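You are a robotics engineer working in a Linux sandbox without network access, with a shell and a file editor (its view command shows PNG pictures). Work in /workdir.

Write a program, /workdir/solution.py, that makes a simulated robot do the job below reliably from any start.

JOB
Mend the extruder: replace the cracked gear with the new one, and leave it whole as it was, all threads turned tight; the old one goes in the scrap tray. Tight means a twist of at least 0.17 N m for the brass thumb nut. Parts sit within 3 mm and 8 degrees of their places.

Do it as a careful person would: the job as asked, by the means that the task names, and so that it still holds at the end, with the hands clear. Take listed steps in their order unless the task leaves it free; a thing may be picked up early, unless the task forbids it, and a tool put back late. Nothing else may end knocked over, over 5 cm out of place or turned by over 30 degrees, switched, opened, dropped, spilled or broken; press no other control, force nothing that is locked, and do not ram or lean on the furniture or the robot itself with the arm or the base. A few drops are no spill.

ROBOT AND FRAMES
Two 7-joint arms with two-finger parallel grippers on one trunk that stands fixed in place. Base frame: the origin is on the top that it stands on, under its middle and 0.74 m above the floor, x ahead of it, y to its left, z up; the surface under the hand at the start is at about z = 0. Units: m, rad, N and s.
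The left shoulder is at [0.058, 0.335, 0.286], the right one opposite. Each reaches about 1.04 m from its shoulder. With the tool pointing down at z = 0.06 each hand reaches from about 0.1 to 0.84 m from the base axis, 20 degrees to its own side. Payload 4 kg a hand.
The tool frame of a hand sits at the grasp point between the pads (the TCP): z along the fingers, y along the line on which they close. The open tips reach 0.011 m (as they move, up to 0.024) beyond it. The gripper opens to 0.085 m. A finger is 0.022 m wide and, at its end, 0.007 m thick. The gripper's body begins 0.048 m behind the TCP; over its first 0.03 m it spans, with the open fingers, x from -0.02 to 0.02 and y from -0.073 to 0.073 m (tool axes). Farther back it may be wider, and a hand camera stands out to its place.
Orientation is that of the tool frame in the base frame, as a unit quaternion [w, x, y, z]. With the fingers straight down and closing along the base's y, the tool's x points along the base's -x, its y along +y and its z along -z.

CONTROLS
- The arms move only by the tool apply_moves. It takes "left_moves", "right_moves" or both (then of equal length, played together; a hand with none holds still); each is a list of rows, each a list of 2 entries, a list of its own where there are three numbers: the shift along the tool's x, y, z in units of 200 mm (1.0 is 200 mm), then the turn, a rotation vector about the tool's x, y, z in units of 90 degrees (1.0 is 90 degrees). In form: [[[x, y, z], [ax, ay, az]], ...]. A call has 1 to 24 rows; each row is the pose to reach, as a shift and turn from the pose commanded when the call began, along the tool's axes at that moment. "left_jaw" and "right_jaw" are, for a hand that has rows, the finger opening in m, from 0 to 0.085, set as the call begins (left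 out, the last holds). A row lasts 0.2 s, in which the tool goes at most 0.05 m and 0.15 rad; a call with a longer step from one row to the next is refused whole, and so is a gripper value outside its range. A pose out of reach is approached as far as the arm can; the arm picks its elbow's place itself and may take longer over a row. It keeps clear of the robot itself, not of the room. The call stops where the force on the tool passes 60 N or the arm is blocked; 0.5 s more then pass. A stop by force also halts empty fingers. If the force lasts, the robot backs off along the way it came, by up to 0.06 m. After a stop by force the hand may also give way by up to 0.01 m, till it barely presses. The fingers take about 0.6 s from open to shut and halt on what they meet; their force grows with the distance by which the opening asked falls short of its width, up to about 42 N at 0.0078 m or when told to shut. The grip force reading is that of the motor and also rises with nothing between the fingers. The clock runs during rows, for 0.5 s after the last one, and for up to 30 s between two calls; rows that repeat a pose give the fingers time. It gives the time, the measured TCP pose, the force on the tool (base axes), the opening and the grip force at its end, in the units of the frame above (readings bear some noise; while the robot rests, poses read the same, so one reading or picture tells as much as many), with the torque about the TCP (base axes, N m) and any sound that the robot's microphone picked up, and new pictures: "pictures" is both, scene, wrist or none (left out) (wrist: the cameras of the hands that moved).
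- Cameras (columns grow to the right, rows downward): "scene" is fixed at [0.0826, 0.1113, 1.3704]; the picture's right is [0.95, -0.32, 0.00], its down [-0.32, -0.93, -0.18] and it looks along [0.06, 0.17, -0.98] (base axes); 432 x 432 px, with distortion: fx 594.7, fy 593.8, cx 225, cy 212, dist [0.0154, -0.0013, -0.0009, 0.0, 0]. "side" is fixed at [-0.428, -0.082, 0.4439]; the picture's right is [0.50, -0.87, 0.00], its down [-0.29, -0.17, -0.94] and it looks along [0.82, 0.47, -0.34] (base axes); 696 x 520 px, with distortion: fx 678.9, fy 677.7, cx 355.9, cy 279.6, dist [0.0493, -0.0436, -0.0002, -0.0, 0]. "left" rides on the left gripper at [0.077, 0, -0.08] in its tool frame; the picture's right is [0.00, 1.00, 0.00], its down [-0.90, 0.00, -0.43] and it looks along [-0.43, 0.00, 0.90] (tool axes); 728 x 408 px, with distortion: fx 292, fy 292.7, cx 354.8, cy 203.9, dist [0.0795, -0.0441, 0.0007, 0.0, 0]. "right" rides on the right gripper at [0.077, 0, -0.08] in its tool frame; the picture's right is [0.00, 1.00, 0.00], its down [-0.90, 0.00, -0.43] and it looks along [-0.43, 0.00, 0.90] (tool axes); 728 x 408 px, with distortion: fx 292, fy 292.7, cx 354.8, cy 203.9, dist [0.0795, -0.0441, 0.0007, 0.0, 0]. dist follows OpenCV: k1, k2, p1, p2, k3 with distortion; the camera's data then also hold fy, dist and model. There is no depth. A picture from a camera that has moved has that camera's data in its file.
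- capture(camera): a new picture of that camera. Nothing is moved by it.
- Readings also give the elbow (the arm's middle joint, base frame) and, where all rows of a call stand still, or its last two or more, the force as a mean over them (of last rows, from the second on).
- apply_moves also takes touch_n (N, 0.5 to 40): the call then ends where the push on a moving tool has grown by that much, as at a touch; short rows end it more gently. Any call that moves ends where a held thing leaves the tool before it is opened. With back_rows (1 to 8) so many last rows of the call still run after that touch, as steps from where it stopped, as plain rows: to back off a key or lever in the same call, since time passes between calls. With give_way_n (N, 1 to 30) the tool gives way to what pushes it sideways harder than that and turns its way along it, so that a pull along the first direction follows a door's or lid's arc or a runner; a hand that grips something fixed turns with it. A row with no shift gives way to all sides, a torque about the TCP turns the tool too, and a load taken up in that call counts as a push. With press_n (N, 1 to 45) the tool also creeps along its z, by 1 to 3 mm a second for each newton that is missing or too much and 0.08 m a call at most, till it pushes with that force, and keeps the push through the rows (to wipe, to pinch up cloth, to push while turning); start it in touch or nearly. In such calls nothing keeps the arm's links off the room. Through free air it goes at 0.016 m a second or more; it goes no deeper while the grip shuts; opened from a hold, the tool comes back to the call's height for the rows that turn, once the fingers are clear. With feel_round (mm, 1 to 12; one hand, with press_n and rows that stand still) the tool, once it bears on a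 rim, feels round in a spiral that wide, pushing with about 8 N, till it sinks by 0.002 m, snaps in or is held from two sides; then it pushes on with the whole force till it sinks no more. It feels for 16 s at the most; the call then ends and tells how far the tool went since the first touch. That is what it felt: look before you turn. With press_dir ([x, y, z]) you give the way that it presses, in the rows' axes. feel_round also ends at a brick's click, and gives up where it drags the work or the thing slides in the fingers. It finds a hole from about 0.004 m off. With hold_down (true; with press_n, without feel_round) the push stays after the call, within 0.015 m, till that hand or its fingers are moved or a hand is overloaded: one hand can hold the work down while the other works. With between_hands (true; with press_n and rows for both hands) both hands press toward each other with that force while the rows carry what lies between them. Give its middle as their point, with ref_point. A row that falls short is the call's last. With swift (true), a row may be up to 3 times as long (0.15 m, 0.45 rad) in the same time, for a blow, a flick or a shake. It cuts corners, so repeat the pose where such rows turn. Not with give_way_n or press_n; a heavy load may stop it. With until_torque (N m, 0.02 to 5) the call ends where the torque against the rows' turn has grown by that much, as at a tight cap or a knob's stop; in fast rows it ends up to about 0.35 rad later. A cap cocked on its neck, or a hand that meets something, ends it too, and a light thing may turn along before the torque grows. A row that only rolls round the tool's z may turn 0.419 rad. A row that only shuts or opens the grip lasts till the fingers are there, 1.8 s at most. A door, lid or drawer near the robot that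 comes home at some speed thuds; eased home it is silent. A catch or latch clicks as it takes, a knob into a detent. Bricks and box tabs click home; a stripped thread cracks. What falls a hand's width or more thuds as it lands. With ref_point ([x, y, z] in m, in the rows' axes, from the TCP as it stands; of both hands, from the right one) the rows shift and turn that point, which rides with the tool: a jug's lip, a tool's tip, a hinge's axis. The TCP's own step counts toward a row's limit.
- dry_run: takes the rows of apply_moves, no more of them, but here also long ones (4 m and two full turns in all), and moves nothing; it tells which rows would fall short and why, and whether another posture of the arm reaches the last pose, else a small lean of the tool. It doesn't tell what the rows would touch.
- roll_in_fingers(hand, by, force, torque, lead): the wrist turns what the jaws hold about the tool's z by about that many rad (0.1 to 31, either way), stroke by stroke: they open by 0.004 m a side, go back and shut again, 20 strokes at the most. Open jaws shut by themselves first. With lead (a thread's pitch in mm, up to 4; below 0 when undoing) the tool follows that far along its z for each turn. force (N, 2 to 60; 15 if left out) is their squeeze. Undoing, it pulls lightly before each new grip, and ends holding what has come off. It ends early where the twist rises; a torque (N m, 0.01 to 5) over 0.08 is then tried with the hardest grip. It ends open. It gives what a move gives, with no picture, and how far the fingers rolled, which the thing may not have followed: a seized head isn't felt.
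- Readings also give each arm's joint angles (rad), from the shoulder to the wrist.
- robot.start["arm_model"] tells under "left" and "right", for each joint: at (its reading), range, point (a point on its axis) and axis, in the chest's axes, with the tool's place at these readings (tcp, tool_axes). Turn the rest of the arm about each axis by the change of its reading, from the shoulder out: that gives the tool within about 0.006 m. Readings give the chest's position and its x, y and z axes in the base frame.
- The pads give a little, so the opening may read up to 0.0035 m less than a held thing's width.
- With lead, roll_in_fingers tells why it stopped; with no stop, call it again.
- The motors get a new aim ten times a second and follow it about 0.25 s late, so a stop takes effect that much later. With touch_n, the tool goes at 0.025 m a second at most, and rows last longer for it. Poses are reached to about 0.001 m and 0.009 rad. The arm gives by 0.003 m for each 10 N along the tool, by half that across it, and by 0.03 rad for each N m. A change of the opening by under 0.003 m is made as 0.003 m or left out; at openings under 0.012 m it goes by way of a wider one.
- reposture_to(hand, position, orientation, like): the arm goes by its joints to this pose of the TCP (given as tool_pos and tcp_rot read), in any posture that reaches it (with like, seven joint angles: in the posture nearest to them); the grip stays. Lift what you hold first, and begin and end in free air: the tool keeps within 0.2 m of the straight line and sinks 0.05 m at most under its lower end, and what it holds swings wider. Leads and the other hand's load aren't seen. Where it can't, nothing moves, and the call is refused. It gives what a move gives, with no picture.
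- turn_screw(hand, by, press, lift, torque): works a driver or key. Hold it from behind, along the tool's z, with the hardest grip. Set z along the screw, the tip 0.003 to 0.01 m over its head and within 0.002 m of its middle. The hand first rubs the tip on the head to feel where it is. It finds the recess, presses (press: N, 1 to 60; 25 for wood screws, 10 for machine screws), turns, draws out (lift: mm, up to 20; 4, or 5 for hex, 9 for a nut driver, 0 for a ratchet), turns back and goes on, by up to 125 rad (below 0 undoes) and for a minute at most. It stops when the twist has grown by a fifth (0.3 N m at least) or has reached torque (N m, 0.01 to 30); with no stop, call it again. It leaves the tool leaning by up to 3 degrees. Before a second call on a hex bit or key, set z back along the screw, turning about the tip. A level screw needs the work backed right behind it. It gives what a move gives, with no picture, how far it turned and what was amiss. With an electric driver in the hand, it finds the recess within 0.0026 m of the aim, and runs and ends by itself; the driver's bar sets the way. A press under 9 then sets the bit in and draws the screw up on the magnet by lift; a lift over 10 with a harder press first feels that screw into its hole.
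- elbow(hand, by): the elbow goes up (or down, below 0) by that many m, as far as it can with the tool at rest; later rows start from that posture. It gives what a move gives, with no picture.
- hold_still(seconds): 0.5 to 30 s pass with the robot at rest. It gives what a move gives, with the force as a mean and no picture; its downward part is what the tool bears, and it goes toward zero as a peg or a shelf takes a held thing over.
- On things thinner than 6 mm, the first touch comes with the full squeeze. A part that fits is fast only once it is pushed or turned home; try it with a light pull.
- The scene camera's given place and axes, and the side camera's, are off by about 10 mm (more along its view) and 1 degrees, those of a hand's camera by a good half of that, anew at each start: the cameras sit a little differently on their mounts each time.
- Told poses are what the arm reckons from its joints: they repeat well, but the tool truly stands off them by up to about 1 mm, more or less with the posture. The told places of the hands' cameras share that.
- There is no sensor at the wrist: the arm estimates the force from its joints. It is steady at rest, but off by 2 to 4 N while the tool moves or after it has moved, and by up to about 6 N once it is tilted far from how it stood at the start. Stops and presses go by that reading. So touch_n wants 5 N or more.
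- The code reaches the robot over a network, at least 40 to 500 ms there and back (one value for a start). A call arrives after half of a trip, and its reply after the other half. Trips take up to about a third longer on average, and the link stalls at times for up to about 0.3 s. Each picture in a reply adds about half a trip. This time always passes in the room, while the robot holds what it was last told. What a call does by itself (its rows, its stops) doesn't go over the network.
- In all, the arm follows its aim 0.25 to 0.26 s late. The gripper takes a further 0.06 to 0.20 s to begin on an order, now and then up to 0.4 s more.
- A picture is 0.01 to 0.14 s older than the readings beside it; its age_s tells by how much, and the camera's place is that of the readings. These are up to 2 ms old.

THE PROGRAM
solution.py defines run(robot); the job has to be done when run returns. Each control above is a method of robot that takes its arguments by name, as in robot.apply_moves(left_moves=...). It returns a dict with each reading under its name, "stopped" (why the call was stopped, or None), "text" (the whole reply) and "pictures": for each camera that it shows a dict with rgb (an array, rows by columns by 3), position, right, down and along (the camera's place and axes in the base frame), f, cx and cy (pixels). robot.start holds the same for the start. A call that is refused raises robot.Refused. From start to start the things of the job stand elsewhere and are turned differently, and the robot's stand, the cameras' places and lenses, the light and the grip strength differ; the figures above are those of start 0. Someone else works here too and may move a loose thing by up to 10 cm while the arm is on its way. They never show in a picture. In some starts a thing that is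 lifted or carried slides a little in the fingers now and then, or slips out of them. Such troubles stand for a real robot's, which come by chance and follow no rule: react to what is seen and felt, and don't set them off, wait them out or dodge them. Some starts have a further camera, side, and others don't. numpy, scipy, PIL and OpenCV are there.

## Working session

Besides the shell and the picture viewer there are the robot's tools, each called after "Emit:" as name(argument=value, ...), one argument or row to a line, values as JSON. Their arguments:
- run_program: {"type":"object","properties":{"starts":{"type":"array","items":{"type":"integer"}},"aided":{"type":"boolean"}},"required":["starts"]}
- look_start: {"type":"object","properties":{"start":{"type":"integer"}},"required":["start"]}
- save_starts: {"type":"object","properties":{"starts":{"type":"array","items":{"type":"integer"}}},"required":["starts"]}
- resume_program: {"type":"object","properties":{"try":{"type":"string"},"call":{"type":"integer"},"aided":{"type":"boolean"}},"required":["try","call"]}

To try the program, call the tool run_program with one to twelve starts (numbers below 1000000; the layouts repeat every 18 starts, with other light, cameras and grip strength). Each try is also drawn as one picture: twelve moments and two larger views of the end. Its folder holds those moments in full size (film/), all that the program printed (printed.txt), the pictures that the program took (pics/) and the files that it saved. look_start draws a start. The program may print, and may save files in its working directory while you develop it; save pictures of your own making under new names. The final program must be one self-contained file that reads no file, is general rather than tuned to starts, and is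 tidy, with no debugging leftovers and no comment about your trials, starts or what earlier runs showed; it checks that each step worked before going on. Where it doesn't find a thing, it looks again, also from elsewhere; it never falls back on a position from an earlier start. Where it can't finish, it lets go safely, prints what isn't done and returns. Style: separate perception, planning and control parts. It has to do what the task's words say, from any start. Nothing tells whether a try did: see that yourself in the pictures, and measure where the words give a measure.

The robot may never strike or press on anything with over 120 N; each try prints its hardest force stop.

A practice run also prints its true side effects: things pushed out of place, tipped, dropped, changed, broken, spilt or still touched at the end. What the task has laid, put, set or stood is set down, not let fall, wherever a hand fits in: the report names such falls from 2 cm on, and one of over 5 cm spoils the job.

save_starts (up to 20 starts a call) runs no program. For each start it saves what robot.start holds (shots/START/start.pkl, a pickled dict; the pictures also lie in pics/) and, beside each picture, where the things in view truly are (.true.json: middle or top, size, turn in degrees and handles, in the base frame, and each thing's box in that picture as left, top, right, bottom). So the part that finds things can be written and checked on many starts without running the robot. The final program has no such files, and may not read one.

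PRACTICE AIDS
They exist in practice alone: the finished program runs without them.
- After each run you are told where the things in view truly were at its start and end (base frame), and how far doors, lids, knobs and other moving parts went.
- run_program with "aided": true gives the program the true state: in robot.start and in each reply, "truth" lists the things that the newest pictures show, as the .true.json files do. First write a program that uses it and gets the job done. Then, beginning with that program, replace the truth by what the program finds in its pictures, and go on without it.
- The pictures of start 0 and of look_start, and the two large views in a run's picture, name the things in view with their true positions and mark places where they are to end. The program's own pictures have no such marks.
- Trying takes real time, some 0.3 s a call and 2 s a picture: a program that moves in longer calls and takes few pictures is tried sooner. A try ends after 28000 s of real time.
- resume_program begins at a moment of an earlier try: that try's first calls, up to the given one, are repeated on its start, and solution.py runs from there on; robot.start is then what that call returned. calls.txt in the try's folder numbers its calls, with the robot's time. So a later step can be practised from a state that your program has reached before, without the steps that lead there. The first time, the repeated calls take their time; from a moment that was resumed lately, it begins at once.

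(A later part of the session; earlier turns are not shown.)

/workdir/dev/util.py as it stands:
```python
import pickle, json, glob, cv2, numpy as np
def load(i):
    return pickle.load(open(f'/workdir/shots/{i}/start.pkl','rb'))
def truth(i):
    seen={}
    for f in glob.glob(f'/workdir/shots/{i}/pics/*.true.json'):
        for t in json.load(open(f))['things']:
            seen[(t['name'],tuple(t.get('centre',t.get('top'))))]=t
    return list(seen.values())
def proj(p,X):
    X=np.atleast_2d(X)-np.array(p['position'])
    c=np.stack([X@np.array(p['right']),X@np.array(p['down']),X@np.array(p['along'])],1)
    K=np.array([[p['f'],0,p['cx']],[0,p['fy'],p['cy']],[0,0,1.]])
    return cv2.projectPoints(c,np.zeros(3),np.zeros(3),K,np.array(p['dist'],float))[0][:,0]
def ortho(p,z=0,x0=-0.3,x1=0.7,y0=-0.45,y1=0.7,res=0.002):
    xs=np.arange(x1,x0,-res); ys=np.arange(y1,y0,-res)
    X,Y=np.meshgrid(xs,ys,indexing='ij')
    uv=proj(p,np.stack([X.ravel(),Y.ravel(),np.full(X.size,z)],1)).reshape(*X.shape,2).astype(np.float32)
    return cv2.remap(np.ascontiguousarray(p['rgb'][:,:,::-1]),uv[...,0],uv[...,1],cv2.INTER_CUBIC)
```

```bash
cd /workdir && cat src/p6_job.py
```

```text
# =============================================================================
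# Control: handling parts
# =============================================================================

BENCH_MIDDLE = np.array([0.2, 0.15, 0.0])
SHOVE = 0.13
"""How far from its last known place a loose thing is looked for."""


class Workbench:
    """Finds, fetches and puts down parts with either arm."""

    def __init__(self, robot):
        self.link = Link(robot)
        self.arms = {side: Arm(self.link, side) for side in ("left", "right")}
        self.planner = Planner({side: arm.shoulder for side, arm in self.arms.items()})
        self.overhead = Camera()
        self.overviews = []
        self.extruder = None

    # ---- looking ----

    def add(self, part, frame, in_the_way=True):
        self.planner.things.append(Thing(part, frame, in_the_way))
        return self.planner.things[-1]

    def standing(self):
        return [thing for thing in self.planner.things if thing.in_the_way]

    def overview(self):
        view = View(self.link.picture("scene"), self.overhead)
        if self.overhead.wood is None:
            self.overhead.learn_colours(view)
        self.overviews = self.overviews[-3:] + [view]
        return view

    def remap(self):
        self.planner.space = Space()
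        for view in self.overviews:
            self.planner.space.absorb(view, self.standing())

    def elsewhere(self, part, thing=None):
        """Places that hold something other than this part."""
        places = [(np.array(start) * [1, 1, 0], radius + 0.02) for start, _, radius in self.planner.body]
        return places + [(other.frame.origin, 0.8 * min(other.part.size[:2]) / 2) for other in self.standing()
                         if other is not thing and other.part is part]

    def spot_from_above(self, view, part, thing=None):
        found = search(view, part, BENCH_MIDDLE, 0.7, avoid=self.elsewhere(part, thing))
        return found.frame if found.score > part.doubt else None

    def spot(self, view, thing, reaches=(0.035, SHOVE)):
        """Looks for a thing on the table about its last known place."""
        for reach in reaches:
            found = locate(view, thing.part, thing.frame.origin * [1, 1, 0], reach, avoid=self.elsewhere(thing.part, thing))
            if found:
                return found
        return None

    def look_at(self, arm, target, height, ahead=0.015):
        leans = LEANS if arm.load is None else [arm.stance[4]]
        stances, costs = self.ready(arm).vantages(arm.side, target, height, arm.balls(), ahead, leans)
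        order = np.argsort(costs + 0.1 * np.abs(stances[:, 3] - arm.stance[3])) if len(costs) else []
        self.travel_to_any(arm, stances[order[:3]] if len(costs) else [])
        return arm.look()

    def nearest_arm(self, point):
        """The arm that can best hover over a point."""
        def cost(arm):
            costs = self.planner.vantages(arm.side, point, 0.15, hand_balls(WIDE_OPEN), leans=LEANS)[1]
            return (costs[0] if len(costs) else BARRED) - arm.camera.calibrated
        for arm in self.arms.values():
            self.planner.limbs[arm.side] = []
        return min(self.arms.values(), key=cost)

    def hunt(self, thing):
        """Looks for a thing that is not where it was: from above the bench, then with a hand, farther and farther off."""
        part, last = thing.part, thing.frame.origin * [1, 1, 0]
        for round_ in range(2):
            if round_:
                for arm in self.arms.values():
                    self.retire(arm)
            frame = self.spot_from_above(self.overview(), part, thing) if part is not NUT else None
            if frame is not None:
                thing.frame = frame
                return
            for place in last + (np.array([(0.0, 0, 0)]) if not round_ else ring(0.2, 0, 6)[:, :3]):
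                try:
                    view = self.look_at(self.nearest_arm(place), place, 0.2)
                except Blocked:
                    continue
                found = locate(view, part, place, 0.22, avoid=self.elsewhere(part, thing))
                if found:
                    thing.frame = Frame.upright(found.frame.origin * [1, 1, 0], found.frame.yaw)
                    return
        raise Trouble(f"the {part.name} is nowhere to be seen")

    def calibrate_on(self, arm, thing):
        """Views a thing from several sides, to learn where it is and how the hand's camera sits."""
        top = thing.frame.origin + thing.part.size[2] * UP
        views, sightings = [], []
        for height, share in ((0.13, 0.0), (0.06, 0.0), (0.06, 0.35), (0.09, 0.65), (0.06, 1.0)):
            stances, costs = self.ready(arm).vantages(arm.side, top, height, arm.balls(), leans=LEANS)
            if not len(costs):
                continue
            fair = costs < costs[0] + 1
            low, high = stances[fair, 3].min(), stances[fair, 3].max()
            middle, half = (low + high) / 2, min(high - low, 190 * DEGREE) / 2
            if not views:
                sense = 1 if arm.stance[3] > middle else -1
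            order = np.argsort(costs + np.abs(stances[:, 3] - middle - sense * half * (1 - 2 * share)))
            try:
                self.travel_to_any(arm, stances[order[:3]])
            except Blocked:
                continue
            view = arm.look()
            sighting = self.spot(view, thing, (0.035,))
            if sighting:
                views.append(view)
                sightings.append(sighting)
        frame = calibrate(views, thing.part, sightings, 0.0) if len(views) >= 3 else None
        if frame is not None:
            thing.frame = frame
        return views if frame is not None else []

    # ---- moving ----

    def ready(self, arm):
        """Gets the other arm out of this one's way, and returns the planner, up to date."""
        for other in self.arms.values():
            if other is not arm:
                self.retire(other)
        self.planner.limbs = {side: each.limbs() for side, each in self.arms.items()}
        return self.planner

    def retire(self, arm):
        if np.linalg.norm(arm.stance[:3] - arm.rest[:3]) > 0.01:
            self.planner.limbs = {side: each.limbs() for side, each in self.arms.items()}
            rest = arm.rest.copy()
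            rest[3] += np.clip(arm.stance[3] - rest[3], -np.pi, 0)
            self.take_route(arm, rest)

    def take_route(self, arm, end, jaw=None, then=()):
        balls = arm.balls(max(jaw or 0, arm.opening))
        for route in self.planner.routes(arm.side, arm.stance, end, balls)[:8]:
            if arm.can_go([*route, *then]):
                arm.go(route, jaw)
                return
        raise Blocked(f"the {arm.side} hand has no way there")

    def travel(self, arm, end, jaw=None, then=()):
        """Takes a hand to a stance, if it can go on from there through the stances in `then`."""
        self.ready(arm)
        self.take_route(arm, end, jaw, then)

    def travel_to_any(self, arm, ends):
        for end in ends:
            try:
                return self.travel(arm, end)
            except Blocked:
                continue
        raise Blocked(f"the {arm.side} hand has no way there")

    # ---- taking and putting ----

    def grips(self, part, places, **choices):
        self.planner.limbs = {side: [] for side in self.arms}
        grips = self.planner.grips(part, places, **choices)
        return sorted(grips, key=lambda grip: grip.cost + (not self.arms[grip.side].camera.calibrated))

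    def hover(self, thing, grips):
        """Brings a hand over a thing with the first of the grips that it can reach."""
        for grip in grips[:4]:
            arm = self.arms[grip.side]
            low = grip_stance(thing.part, thing.frame.origin, grip.yaws[0], grip.lean)
            try:
                self.travel(arm, raised(low, HOVER), thing.part.width + FINGER_ROOM, then=[low])
            except Blocked:
                continue
            return arm, grip
        raise Blocked(f"no hand reaches the {thing.part.name}")

    def grasp(self, arm, thing, grip):
        """Comes down on a thing and shuts the fingers; returns whether they hold it."""
        part = thing.part
        yaw = grip.yaws[0]
        if part.period == FULL_TURN:
            yaw += wrap(thing.frame.yaw - yaw, np.pi)
        low = grip_stance(part, thing.frame.origin, yaw, grip.lean)
        arm.go([raised(low, part.size[2] - part.tip_height + 0.015)])
        if arm.descend(low) < 0.002:
            arm.set_jaw(SHUT)
            if arm.holds(part):
                self.note_hold(arm, thing)
                return True
            arm.set_jaw(part.width + FINGER_ROOM)
        arm.go([raised(arm.stance, HOVER)])
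        return False

    @staticmethod
    def note_hold(arm, thing):
        """Measures how a part that has just been gripped lies in the hand."""
        hand = arm.frame
        centred = thing.frame.shifted(-hand.inward(thing.frame.origin)[1] * hand.axes[:, 1])
        found = fit(arm.look(), thing.part, centred, spans=(4, 3, 2, 2))
        arm.load, arm.in_hand = thing, hand.relate(found.frame if found.score > 0.35 else centred)
        thing.in_the_way = False

    def fetch(self, thing, choose):
        """Lifts a loose thing off the table with the best of the grips that `choose` gives for where it lies."""
        for _ in range(8):
            grips = choose()
            if not grips:
                return None, None
            arm, grip = self.hover(thing, grips)
            found = self.spot(arm.look(), thing)
            if found is None:
                self.hunt(thing)
                continue
            before, thing.frame = thing.frame, Frame.upright(found.frame.origin * [1, 1, 0], found.frame.yaw)
            turned = thing.part.period == FULL_TURN and abs(wrap(thing.frame.yaw - before.yaw)) > 8 * DEGREE
            if not arm.camera.calibrated:
                self.calibrate_on(arm, thing)
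            elif level_distance(before.origin, thing.frame.origin) < 0.012 and not turned and self.grasp(arm, thing, grip):
                arm.go([raised(arm.stance, HOVER)])
                return arm, grip
        raise Trouble(f"the {thing.part.name} could not be picked up")

    def release(self, arm, rise=HOVER):
        thing, arm.load = arm.load, None
        frame = arm.frame.carry(arm.in_hand)
        thing.frame = Frame.upright(frame.origin, frame.yaw)
        arm.set_jaw(thing.part.width + FINGER_ROOM, strained=True)
        if rise:
            arm.go([raised(arm.stance, rise)])

    def set_down(self, arm, base, yaw):
        """Lowers the held part till it stands at `base`, and lets go; returns False if it finds no footing there."""
        thing, low = arm.load, placing_stance(arm.in_hand, base, yaw)
        self.travel(arm, raised(low, HOVER), then=[low])
        arm.go([raised(low, 0.036)])
        if not 0.002 < arm.descend(raised(low, -0.007)) < 0.016:
            arm.go([raised(low, HOVER)])
            return False
        self.release(arm)
        thing.frame = Frame.upright([*thing.frame.origin[:2], base[2]], thing.frame.yaw)
        thing.in_the_way = True
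        return True

    def park(self, arm, next_holds=(), near=None):
        """Sets the held part down on a bare place of the table that also suits the holds that come next."""
        thing, tried = arm.load, []
        near = self.extruder.frame.origin if near is None else near
        for _ in range(5):
            lean = placing_stance(arm.in_hand, np.zeros(3), 0.0)[4]
            self.planner.limbs = {side: [] for side in self.arms}
            places = self.planner.parking(thing, [(arm.side, lean, yaw_lead(arm.in_hand)), *next_holds], near, tried)
            if not places:
                break
            frame, yaw = places[0]
            tried.append(frame.origin)
            try:
                if self.set_down(arm, frame.origin, yaw):
                    return
            except Blocked:
                continue
        raise Trouble(f"there is no place to put the {thing.part.name} down")

    def fetch_for(self, thing, place, spare_lean, **choices):
        """Lifts a loose thing with a grip that serves at `place` too.

        If none does, or only one that leans over `spare_lean` more than needed there, it moves the thing nearer first."""
        ideals = self.grips(thing.part, [place], **choices)
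        if not ideals:
            raise Trouble(f"no hand reaches the place for the {thing.part.name}")
        ideal = ideals[0]

        def suited():
            return [grip for grip in self.grips(thing.part, [(thing.frame, [thing]), place], **choices)
                    if abs(grip.lean) <= abs(ideal.lean) + spare_lean and grip.cost < ideal.cost + 6]

        for _ in range(3):
            arm, grip = self.fetch(thing, suited)
            if arm:
                return arm, grip
            arm, _ = self.fetch(thing, lambda: self.grips(thing.part, [(thing.frame, [thing])]))
            if not arm:
                break
            self.park(arm, [(ideal.side, ideal.lean, ideal.yaws[0] - place[0].yaw)], place[0].origin)
        raise Trouble(f"no hand can bring the {thing.part.name} to its place")


# =============================================================================
# Control: the repair
# =============================================================================

TIGHT = 0.24
"""The twist, in N m, from which a nut counts as tight, with some to spare."""
LIGHT_GRIP = NUT.width - 0.002
PULL = 0.003


class Repair(Workbench):
    def __init__(self, robot):
        super().__init__(robot)
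        self.tray = self.new_gear = self.old_gear = self.bridge = None
        self.nuts, self.strokes, self.thread_lengths = [], {}, {}

    def steps(self):
        return [("finding the parts", self.survey),
                ("taking the first nut off", lambda: self.take_nut_off(0)),
                ("taking the second nut off", lambda: self.take_nut_off(1)),
                ("taking the bridge off", self.take_bridge_off),
                ("scrapping the cracked gear", self.scrap_old_gear),
                ("fitting the new gear", self.fit_new_gear),
                ("fitting the bridge", self.fit_bridge),
                ("tightening the second nut", lambda: self.put_nut_on(1)),
                ("tightening the first nut", lambda: self.put_nut_on(0))]

    def seat(self, x, z):
        return self.extruder.frame.nudged([x, 0, z, 0, 0, 0])

    # ---- finding the parts ----

    def survey(self):
        for arm in self.arms.values():
            arm.go([arm.rest])
        self.extruder = self.discover(EXTRUDER)
        for arm in self.arms.values():
            away = arm.shoulder - self.extruder.frame.origin
            if np.hypot(*away[:2]) < 0.35:
                arm.rest[:2] = (arm.shoulder + 0.48 * heading(np.clip(bearing(away), -np.pi / 2, np.pi / 2)))[:2]
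        arm = self.nearest_arm(self.extruder.frame.origin)
        self.remap()
< truncated lines 335-371 >
...e scene camera so that it shows the extruder where the hand's camera has found it."""
        origin = self.extruder.frame.origin
        sightings = [search(view, EXTRUDER, origin, 0.06) for view in self.overviews]
        best = max(sightings, key=lambda sighting: sighting.score)
        if best.score > EXTRUDER.doubt:
            self.overhead.mount[:3] += self.overviews[0].told.axes.T @ (origin - best.frame.origin)
        self.remap()

    # ---- taking apart ----

    def stow(self, arm, thing, **hints):
        """Parks a part that has been taken off; one that falls on the way is looked for where it fell."""
        try:
            self.park(arm, **hints)
        except Dropped:
            self.recover(thing)

    def recover(self, thing):
        thing.frame = Frame.upright(thing.frame.origin * [1, 1, 0], thing.frame.yaw)
        self.hunt(thing)
        thing.in_the_way = True

    def lift_off(self, thing, clear_at, grips):
        """Takes a part from its seat in the extruder and lifts it till its underside is over `clear_at`."""
        for _ in range(4):
            arm, grip = self.hover(thing, grips)
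            found = locate(arm.look(), thing.part, thing.frame.origin, 0.006, on_table=False)
            if found and thing.part.period < FULL_TURN:
                thing.frame = Frame.upright(thing.frame.origin, found.frame.yaw)
            if not self.grasp(arm, thing, grip):
                continue
            top = raised(arm.stance, clear_at + 0.015 - thing.frame.origin[2])
            if arm.move(between(arm.stance, top, 0.005, 0.1), touch_n=15) is None and arm.is_at(top):
                return arm, grip
            self.release(arm)
        raise Trouble(f"the {thing.part.name} does not come off")

    def take_bridge_off(self):
        grips = self.grips(BRIDGE, [(self.bridge.frame, [self.extruder])])
        arm, _ = self.lift_off(self.bridge, STUD_TOP, grips)
        self.stow(arm, self.bridge)

    def scrap_old_gear(self):
        gear = self.old_gear
        seat = (gear.frame, [self.extruder])
        direct = self.grips(gear.part, [seat, self.tray_floor()])
        plain = self.grips(gear.part, [seat])
        if direct and direct[0].cost > plain[0].cost + 4:
            direct = []
        arm, _ = self.lift_off(gear, STUD_TOP, direct or plain)
        if not direct:
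            ideal = self.grips(gear.part, [self.tray_floor()])[:1]
            self.stow(arm, gear, next_holds=[(grip.side, grip.lean, 0.0) for grip in ideal],
                      near=(self.extruder.frame.origin + self.tray.frame.origin) / 2)
        for _ in range(5):
            try:
                if arm.load is None:
                    arm, _ = self.fetch_for(gear, self.tray_floor(), np.pi)
                if self.put_in_tray(arm):
                    return
            except Dropped:
                self.recover(gear)
        raise Trouble("the cracked gear is not in the tray")

    def tray_floor(self):
        return self.tray.frame.shifted(TRAY_FLOOR * UP), [self.tray]

    def see_tray(self, arm):
        """Measures the tray's place anew; returns the view."""
        for _ in range(3):
            view = self.look_at(arm, self.tray.frame.origin, 0.16, ahead=0.05)
            if arm.load:
                view.paint(view.clear, Thing(arm.load.part, arm.frame.carry(arm.in_hand)).corners(0.003), 0)
            found = search(view, TRAY, self.tray.frame.origin, SHOVE, avoid=self.elsewhere(TRAY, self.tray))
            if found.score < 0.5:
                self.hunt(self.tray)
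                continue
            before, self.tray.frame = self.tray.frame, found.frame
            if level_distance(before.origin, found.frame.origin) < 0.04:
                return view
        raise Trouble("the scrap tray could not be measured")

    def put_in_tray(self, arm):
        gear, lean = self.old_gear, arm.stance[4]
        try:
            self.see_tray(arm)
            floor, ignore = self.tray_floor()
            yaws = self.planner.yaws(arm.side, floor.origin)
            costs = self.planner.visit_cost(arm.side, gear.part, floor.origin, yaws, lean, ignore)
            if not self.set_down(arm, floor.origin, yaws[np.argmin(costs + 0.1 * np.abs(yaws - arm.stance[3]))]):
                return False
        except Blocked:
            self.park(arm, near=self.tray.frame.origin)
            return False
        view = self.see_tray(arm)
        found = search(view, GEAR, gear.frame.origin, 0.03, on_table=False)
        inside = (np.abs(self.tray.frame.inward(found.frame.origin)[:2]) < 0.035).all()
        gear.in_the_way = not (found.score > GEAR.doubt and inside)
        return not gear.in_the_way

    # ---- putting together ----

    def check_hold(self, arm):
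        """Measures anew how the held part lies in the hand; returns whether it can be put on like that."""
        found = locate_in_hand(arm.look(), arm.load.part, arm.in_hand)
        change = arm.in_hand.relate(found.frame)
        if found.score > 0.35:
            arm.in_hand = found.frame
        return found.score > 0.35 and np.linalg.norm(change.origin) < 0.003 and change.tilt < 4 * DEGREE

    def put_on(self, thing, seat, mouth, sink, yaw=None, **choices):
        """Brings a loose part onto its pins, whose tops are at `mouth`; `sink` works it down if it stops short.

        Returns the arm, which still holds it."""
        depth = mouth - seat.origin[2]
        for attempt in range(6):
            try:
                arm, grip = self.fetch_for(thing, (seat, [self.extruder]), DEGREE, **choices)

                def seated():
                    aim = grip.yaws[1] if yaw is None else yaw
                    if thing.part.period == FULL_TURN:
                        aim += wrap(seat.yaw + yaw_lead(arm.in_hand) - aim)
                    return placing_stance(arm.in_hand, seat.origin, aim)

                clear = max(depth + 0.012, EXTRUDER.size[2] + 0.015 - seat.origin[2])
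                self.travel(arm, raised(seated(), clear), then=[seated()])
                if self.check_hold(arm) or attempt > 2:
                    low = seated()
                    arm.go([raised(low, depth + 0.006)])
                    arm.descend(raised(low, -0.004))
                    if sink(arm, lambda: arm.stance[2] - low[2]):
                        return arm
                    arm.go([raised(arm.stance, low[2] + clear - arm.stance[2])])
                self.park(arm)
            except Dropped:
                self.recover(thing)
        raise Trouble(f"the {thing.part.name} does not go on")

    @staticmethod
    def feel_down(arm, gap, enough=0.0018):
        for radius in (3, 5):
            if gap() > enough:
                arm.press([arm.stance] * 2, 8, feel_round=radius)
        return gap() <= enough

    def mesh(self, arm, gap):
        """Feels the gear onto its shaft, then turns it by a tooth at most, till it drops in beside the pinion."""
        if not self.feel_down(arm, gap, 0.012):
            return False
        start = arm.stance[3]
        sense = 1 if start < self.planner.facing(arm.side, arm.stance) else -1
        for step in range(7):
            if gap() < 0.0018:
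                return True
            base = arm.frame.carry(arm.in_hand).origin
            turns = (1, 2, 3, 3, 3) if gap() > 0.007 else (0, 0, 0, 0, 0)
            arm.press([placing_stance(arm.in_hand, base, arm.stance[3] + sense * k * DEGREE) for k in turns], 5)
        return gap() < 0.0018

    def fit_new_gear(self):
        self.release(self.put_on(self.new_gear, self.seat(SHAFT_X, GEAR_SEAT), SHAFT_TOP, self.mesh))

    def fit_bridge(self):
        self.release(self.put_on(self.bridge, self.seat(0, PLATE_TOP), STUD_TOP, self.feel_down))

    # ---- the nuts ----

    @staticmethod
    def arc(stroke, base, start, end, rise=0.0, step=None):
        """The stances that take the fingers round a nut from one yaw to another."""
        count = int(np.ceil(abs(end - start) / (step or (0.14 if abs(stroke.lean) > DEGREE else 0.4))))
        share = np.arange(1, count + 1) / count
        return list(grip_stance(NUT, base + rise * share[:, None] * UP, start + share * (end - start), stroke.lean))

    def find_stroke(self, base):
        """Brings a hand over a nut and finds out how far it can turn there."""
        self.planner.limbs = {side: [] for side in self.arms}
        sides = [side for side, arm in self.arms.items() if arm.camera.calibrated]
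        for stroke in self.planner.strokes(base, [self.extruder], sides)[:6]:
            arm, middle = self.arms[stroke.side], (stroke.low + stroke.high) / 2
            low = grip_stance(NUT, base, middle, stroke.lean)
            try:
                self.travel(arm, raised(low, 0.03), NUT.width + FINGER_ROOM, then=[low])
            except Blocked:
                continue
            ends = []
            for end in (stroke.low - 3 * DEGREE, stroke.high + 3 * DEGREE):
                stances = [low] + self.arc(stroke, base, middle, end, step=5 * DEGREE)
                short = self.link.first_shortfall(arm.side, rows_from(arm.frame, stances))
                ends.append(stances[-1 if short is None else max(short - 1, 0)][3])
            stroke.low, stroke.high = ends[0] + 3 * DEGREE, ends[1] - 3 * DEGREE
            if stroke.high - stroke.low > 30 * DEGREE:
                return arm, stroke
        raise Trouble("no hand has room to turn the nut")

    def wind(self, arm, stroke, base, start, end, jaw, pull=False, **options):
        """Grips the nut and turns it. Returns where its underside then is, and whether it followed a light pull."""
        rise = PITCH * (end - start) / FULL_TURN
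        stances = [grip_stance(NUT, base, start, stroke.lean)] * 3 + self.arc(stroke, base, start, end, rise)
        if pull:
            stances += [raised(stances[-1], PULL)] * 2
        stopped = arm.move(stances, jaw, **options)
        if stopped or not arm.is_at(stances[-1], 0.006):
            raise Blocked("the nut could not be turned")
        if not arm.holds(NUT):
            raise Trouble("the fingers have missed the nut")
        return base + rise * UP, pull and stances[-1][2] - arm.stance[2] < PULL / 2

    def unwind(self, arm, stroke, base, end):
        """Lets go of the nut and turns the open fingers round it."""
        here = grip_stance(NUT, base, arm.aim[3], stroke.lean)
        stances = [here] * 3 + self.arc(stroke, base, here[3], end + 1e-6)
        if arm.move(stances, NUT.width + FINGER_ROOM, strained=True) or not arm.is_at(stances[-1]):
            raise Blocked("the fingers could not go round the nut")

    def take_nut_off(self, index):
        nut = self.nuts[index]
        base = nut.frame.origin
        arm, stroke = self.find_stroke(base)
        self.strokes[index] = stroke
        if arm.descend(grip_stance(NUT, base, arm.aim[3], stroke.lean)) > 0.002:
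            raise Trouble("the fingers do not get round the nut")
        turned, free = 0.0, False
        while not free:
            if turned > 12 * FULL_TURN:
                raise Trouble("the nut does not come off")
            self.unwind(arm, stroke, base, stroke.low)
            turned += stroke.high - stroke.low
            base, free = self.wind(arm, stroke, base, stroke.low, stroke.high, SHUT, pull=turned > 3 * FULL_TURN)
            base[2] = min(base[2], NUT_LOOSE + 0.001)
        self.thread_lengths[index] = turned
        nut.frame = Frame.upright(base + PULL * UP)
        self.note_hold(arm, nut)
        arm.go([raised(arm.stance, 0.025)])
        self.stow(arm, nut)

    def put_nut_on(self, index):
        nut, stroke = self.nuts[index], self.strokes[index]
        seat = self.seat(STUD_X[index], NUT_LOOSE)
        arm = self.put_on(nut, seat, STUD_TOP, self.feel_down, (stroke.low + stroke.high) / 2,
                          sides=[stroke.side], leans=[stroke.lean])
        self.release(arm, rise=0)
        width = stroke.high - stroke.low
        base, turned, caught = seat.origin, 0.0, False
        for _ in range(int(5 * FULL_TURN / width) + 1):
            self.unwind(arm, stroke, base, stroke.high)
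            turned += width
            base, free = self.wind(arm, stroke, base, stroke.high, stroke.low, LIGHT_GRIP, pull=turned > FULL_TURN)
            if free:
                base, turned = seat.origin, FULL_TURN / 2
            elif turned > FULL_TURN:
                caught = True
                break
        if not caught:
            raise Trouble("the nut does not catch on its thread")
        while turned < self.thread_lengths[index] + 4 * FULL_TURN:
            self.unwind(arm, stroke, base, stroke.high)
            turned += width
            base, _ = self.wind(arm, stroke, base, stroke.high, stroke.low, LIGHT_GRIP)
            base[2] = max(base[2], BRIDGE_TOP - 0.0005)
            if turned > self.thread_lengths[index] - FULL_TURN and self.tighten(arm, stroke, base):
                arm.go([raised(arm.stance, HOVER)])
                return
        raise Trouble("the nut does not get tight")

    def held_twist(self, arm):
        """Opens the fingers and returns the twist that they had on the nut."""
        self.link.act("hold_still", seconds=0.5)
        before = arm.read("torque")[2]
        arm.set_jaw(NUT.width + FINGER_ROOM, strained=True)
        self.link.act("hold_still", seconds=0.5)
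        return before - arm.read("torque")[2]

    def tighten(self, arm, stroke, base):
        """If the nut resists a light grip, turns it on slowly with the hardest one. Returns whether it is tight."""
        if self.held_twist(arm) < 0.07:
            return False
        for _ in range(3):
            start = stroke.low + min(stroke.high - stroke.low, 35 * DEGREE)
            self.unwind(arm, stroke, base, start)
            arm.set_jaw(SHUT)
            arm.move(self.arc(stroke, base, start, stroke.low, step=2.5 * DEGREE), strained=True, until_torque=0.3)
            if self.held_twist(arm) >= TIGHT:
                return True
        return False

    # ---- ending ----

    def stand_down(self):
        """Sets down whatever is held, and takes the hands away."""
        for arm in self.arms.values():
            try:
                if arm.load:
                    self.park(arm)
                elif arm.stance[2] < 0.15:
                    arm.set_jaw(max(arm.opening, NUT.width + FINGER_ROOM))
                    arm.go([raised(arm.stance, HOVER)])
                self.retire(arm)
            except Trouble as trouble:
                print(f"The {arm.side} hand stays where it is: {trouble}.")


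def run(robot):
    repair = Repair(robot)
    steps = repair.steps()
    for done, (name, step) in enumerate(steps):
        try:
            step()
        except Trouble as trouble:
            print(f"Stopped while {name}: {trouble}.")
            print("Not done: " + ", ".join(name for name, _ in steps[done:]) + ".")
            break
        print(f"Done: {name}.")
    repair.stand_down()
```

```bash
cd /workdir && sed -n 318,378p src/p6_job.py; cat dev/t6.py dev/mod.py
```

```text
                ("tightening the first nut", lambda: self.put_nut_on(0))]

    def seat(self, x, z):
        return self.extruder.frame.nudged([x, 0, z, 0, 0, 0])

    # ---- finding the parts ----

    def survey(self):
        for arm in self.arms.values():
            arm.go([arm.rest])
        self.extruder = self.discover(EXTRUDER)
        for arm in self.arms.values():
            away = arm.shoulder - self.extruder.frame.origin
            if np.hypot(*away[:2]) < 0.35:
                arm.rest[:2] = (arm.shoulder + 0.48 * heading(np.clip(bearing(away), -np.pi / 2, np.pi / 2)))[:2]
        arm = self.nearest_arm(self.extruder.frame.origin)
        self.remap()
        for _ in range(3):
            self.ready(arm)
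            self.overview()
            found = self.spot(self.look_at(arm, self.extruder.frame.origin, ABOVE_ALL), self.extruder, (0.1,))
            if found is None:
                self.hunt(self.extruder)
                continue
            self.extruder.frame = Frame.upright(found.frame.origin * [1, 1, 0], found.frame.yaw)
            self.overview()
            self.align_overhead()
            views = self.calibrate_on(arm, self.extruder)
            if views:
                break
        else:
            raise Trouble("the extruder could not be measured")
        self.align_overhead()
        self.new_gear = self.discover(NEW_GEAR)
        self.tray = self.discover(TRAY)
        self.remap()
        for view in views:
            self.planner.space.absorb(view, self.standing())
        self.nuts = [self.add(NUT, self.seat(x, BRIDGE_TOP - 0.0005), False) for x in STUD_X]
        self.bridge = self.add(BRIDGE, self.seat(0, PLATE_TOP), False)
        self.old_gear = self.add(OLD_GEAR, self.seat(SHAFT_X, GEAR_SEAT), False)

    def discover(self, part):
        for view in self.overviews[::-1] or [self.overview()]:
            frame = self.spot_from_above(view, part)
            if frame is not None:
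                return self.add(part, frame)
        thing = self.add(part, Frame.upright(BENCH_MIDDLE), False)
        self.hunt(thing)
        thing.in_the_way = True
        return thing

    def align_overhead(self):
        """Shifts the scene camera so that it shows the extruder where the hand's camera has found it."""
        origin = self.extruder.frame.origin
        sightings = [search(view, EXTRUDER, origin, 0.06) for view in self.overviews]
        best = max(sightings, key=lambda sighting: sighting.score)
        if best.score > EXTRUDER.doubt:
            self.overhead.mount[:3] += self.overviews[0].told.axes.T @ (origin - best.frame.origin)
        self.remap()

from mod import *
np.set_printoptions(precision=3,suppress=True,linewidth=200)
def leaf_pts(T):
    if 'leaflet' not in T: return np.array([[9,9,9.]])
    c=np.array(T['leaflet']['centre']); F=Frame.upright([c[0],c[1],0],T['leaflet']['yaw']*DEGREE)
    e=F.inward([*T['idler bridge']['centre'][:2],0]); s=np.sign(e[1])
    return F.outward([(x,s*(0.0965-0.135*t),0.265*t) for x in np.linspace(-.21,.21,43) for t in np.linspace(0,1,30)])
def true_gap(L,stances,balls):
    st=np.reshape(stances,(-1,5)); pts=st[:,None,:3]+np.einsum('mij,nj->mni',tool_axes(st),balls[:,:3])
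    from scipy.spatial import cKDTree
    return (cKDTree(L).query(pts)[0]-balls[:,3]).min()
ims=[]
for i in ([int(a) for a in sys.argv[1:]] or STARTS):
    t0=time.time(); s=load(i); T=tr(i); cam=Camera(); v=View(s['pictures']['scene'],cam); cam.learn_colours(v)
    P=Planner({'left':np.array([.06,.33,.286]),'right':np.array([.06,-.33,.286])})
    def fr(n): return Frame.upright([*T[n]['centre'][:2],0],T[n]['yaw']*DEGREE)
    ex=Thing(EXTRUDER,fr('idler bridge')); gear=Thing(NEW_GEAR,fr('gear')); tray=Thing(TRAY,fr('scrap tray')); P.things=[ex,gear,tray]
    r=search(v,EXTRUDER,ex.frame.origin,0.06); cam.mount[:3]+=v.told.axes.T@(ex.frame.origin-r.frame.origin)
    P.space.absorb(v,P.things); L=leaf_pts(T)
    print('start',i)
    def show(g): return '%s lean %.0f yaws %s cost %.1f'%(g.side,g.lean/DEGREE,np.round(np.array(g.yaws)/DEGREE),g.cost)
    def seat(x,z): return ex.frame.nudged([x,0,z,0,0,0])
    def park(part,holds,near):
        th=Thing(part,ex.frame); pl=P.parking(th,holds,near)
        if not pl: print('   NO PARKING',part.name); return th
        th.frame=pl[0][0]; P.things.append(th)
        print('   park',part.name,th.frame.origin[:2],'d %.2f'%level_distance(th.frame.origin,near),'yaw %.0f'%(pl[0][1]/DEGREE),'leaf gap %.3f'%true_gap(L,grip_stance(part,th.frame.origin,pl[0][1],holds[0][1]),hand_balls(0.04))); return th
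    for x in STUD_X:
        b=seat(x,.0715).origin; S=P.strokes(b,[ex],['right'])
        if not S: print('  NO STROKE'); continue
        k=S[0]; print('  nut',x,'lean %.0f %.0f..%.0f (%.0f) pace %.1f'%(k.lean/DEGREE,k.low/DEGREE,k.high/DEGREE,(k.high-k.low)/DEGREE,k.pace),'leaf gap %.3f'%true_gap(L,grip_stance(NUT,b,np.linspace(k.low,k.high,30),k.lean),hand_balls(0.035)))
        park(NUT,[('right',k.lean,0)],ex.frame.origin)
    G=P.grips(BRIDGE,[(seat(0,.038),[ex])]); print('  bridge',show(G[0])); park(BRIDGE,[('right',G[0].lean,G[0].yaws[0]-ex.frame.yaw)],ex.frame.origin)
    sh=(seat(.008,.039),[ex]); tf=(tray.frame.shifted(.004*UP),[tray])
    G0=P.grips(GEAR,[sh]); G=P.grips(GEAR,[sh,tf]); G1=P.grips(GEAR,[tf]); print('  shaft',show(G0[0]),'| direct',show(G[0]) if G else None,'| tray',show(G1[0]))
    if not G or G[0].cost>G0[0].cost+4: park(GEAR,[('right',G0[0].lean,0),(G1[0].side,G1[0].lean,0)],(ex.frame.origin+tray.frame.origin)/2)
    G=P.grips(GEAR,[(gear.frame,[gear]),sh]); G1=P.grips(GEAR,[(gear.frame,[gear])]); print('  new',show(G[0]) if G else None,'| alone',show(G1[0]),'%.1fs'%(time.time()-t0))
    im=draw(v,[(t.part,t.frame) for t in P.things],1)
    d=P.space.depth[:,:,15]; c=P.space.cells[:,:,15][(d>0)&(d<0.012)]
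    for u in v.project(c): cv2.circle(im,tuple(u.round().astype(int).tolist()),1,(0,0,255),-1)
    ims.append(cv2.resize(im,None,fx=.88,fy=.88))
sheet(ims,5)
import glob,sys,types,pickle,json,time
sys.path.insert(0,'/workdir/dev')
from util import load,truth
src=''.join(open(f).read() for f in sorted(glob.glob('/workdir/src/p*.py')))
open('/tmp/sol_dev.py','w').write(src)
sys.path.insert(0,'/tmp'); sys.dont_write_bytecode=True
from sol_dev import *
import sol_dev
STARTS=[0,1,2,3,4,5,6,7,8,9,10,11,12,13,14,16,17]
def tr(i):
    T={}
    for t in truth(i):
        if t['name']=='tray': T.setdefault('scrap tray',dict(centre=t['top'],yaw=t['yaw']))
        else: T[t['name']]=t
    return T
CAM_IN_TOOL=Frame(np.array([0.077,0,-0.08]),np.array([[0,1,0],[-0.903,0,-0.429],[-0.429,0,0.903]]).T)
def hand_of(pic):
    axes=Rotation.from_matrix(np.array([pic['right'],pic['down'],pic['along']],float).T).as_matrix()
    return Frame(np.array(pic['position']),axes).carry(CAM_IN_TOOL.inverse())
def draw(view,items,scale=2,crop=None):
    im=cv2.resize(np.clip(view.rgb,0,255).astype(np.uint8)[:,:,::-1],None,fx=scale,fy=scale,interpolation=cv2.INTER_CUBIC)
    m=cv2.resize(view.clear,None,fx=scale,fy=scale,interpolation=cv2.INTER_NEAREST)
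    cs,_=cv2.findContours(1-m,cv2.RETR_LIST,cv2.CHAIN_APPROX_SIMPLE); cv2.drawContours(im,cs,-1,(0,255,0),1)
    for part,frame in items:
        for u in view.project(frame.outward(part.rims[:,:3])):
            cv2.circle(im,tuple(np.round((u+.5)*scale-.5).astype(int).tolist()),1,(255,0,0),-1)
    if crop: im=im[int(crop[1]*scale):int(crop[3]*scale),int(crop[0]*scale):int(crop[2]*scale)]
    return im
def sheet(ims,cols,name='m1'):
    ims=list(ims)
    while len(ims)%cols: ims.append(np.zeros_like(ims[0]))
    cv2.imwrite('/workdir/pics/%s.png'%name,np.vstack([np.hstack(ims[i:i+cols]) for i in range(0,len(ims),cols)]))
```

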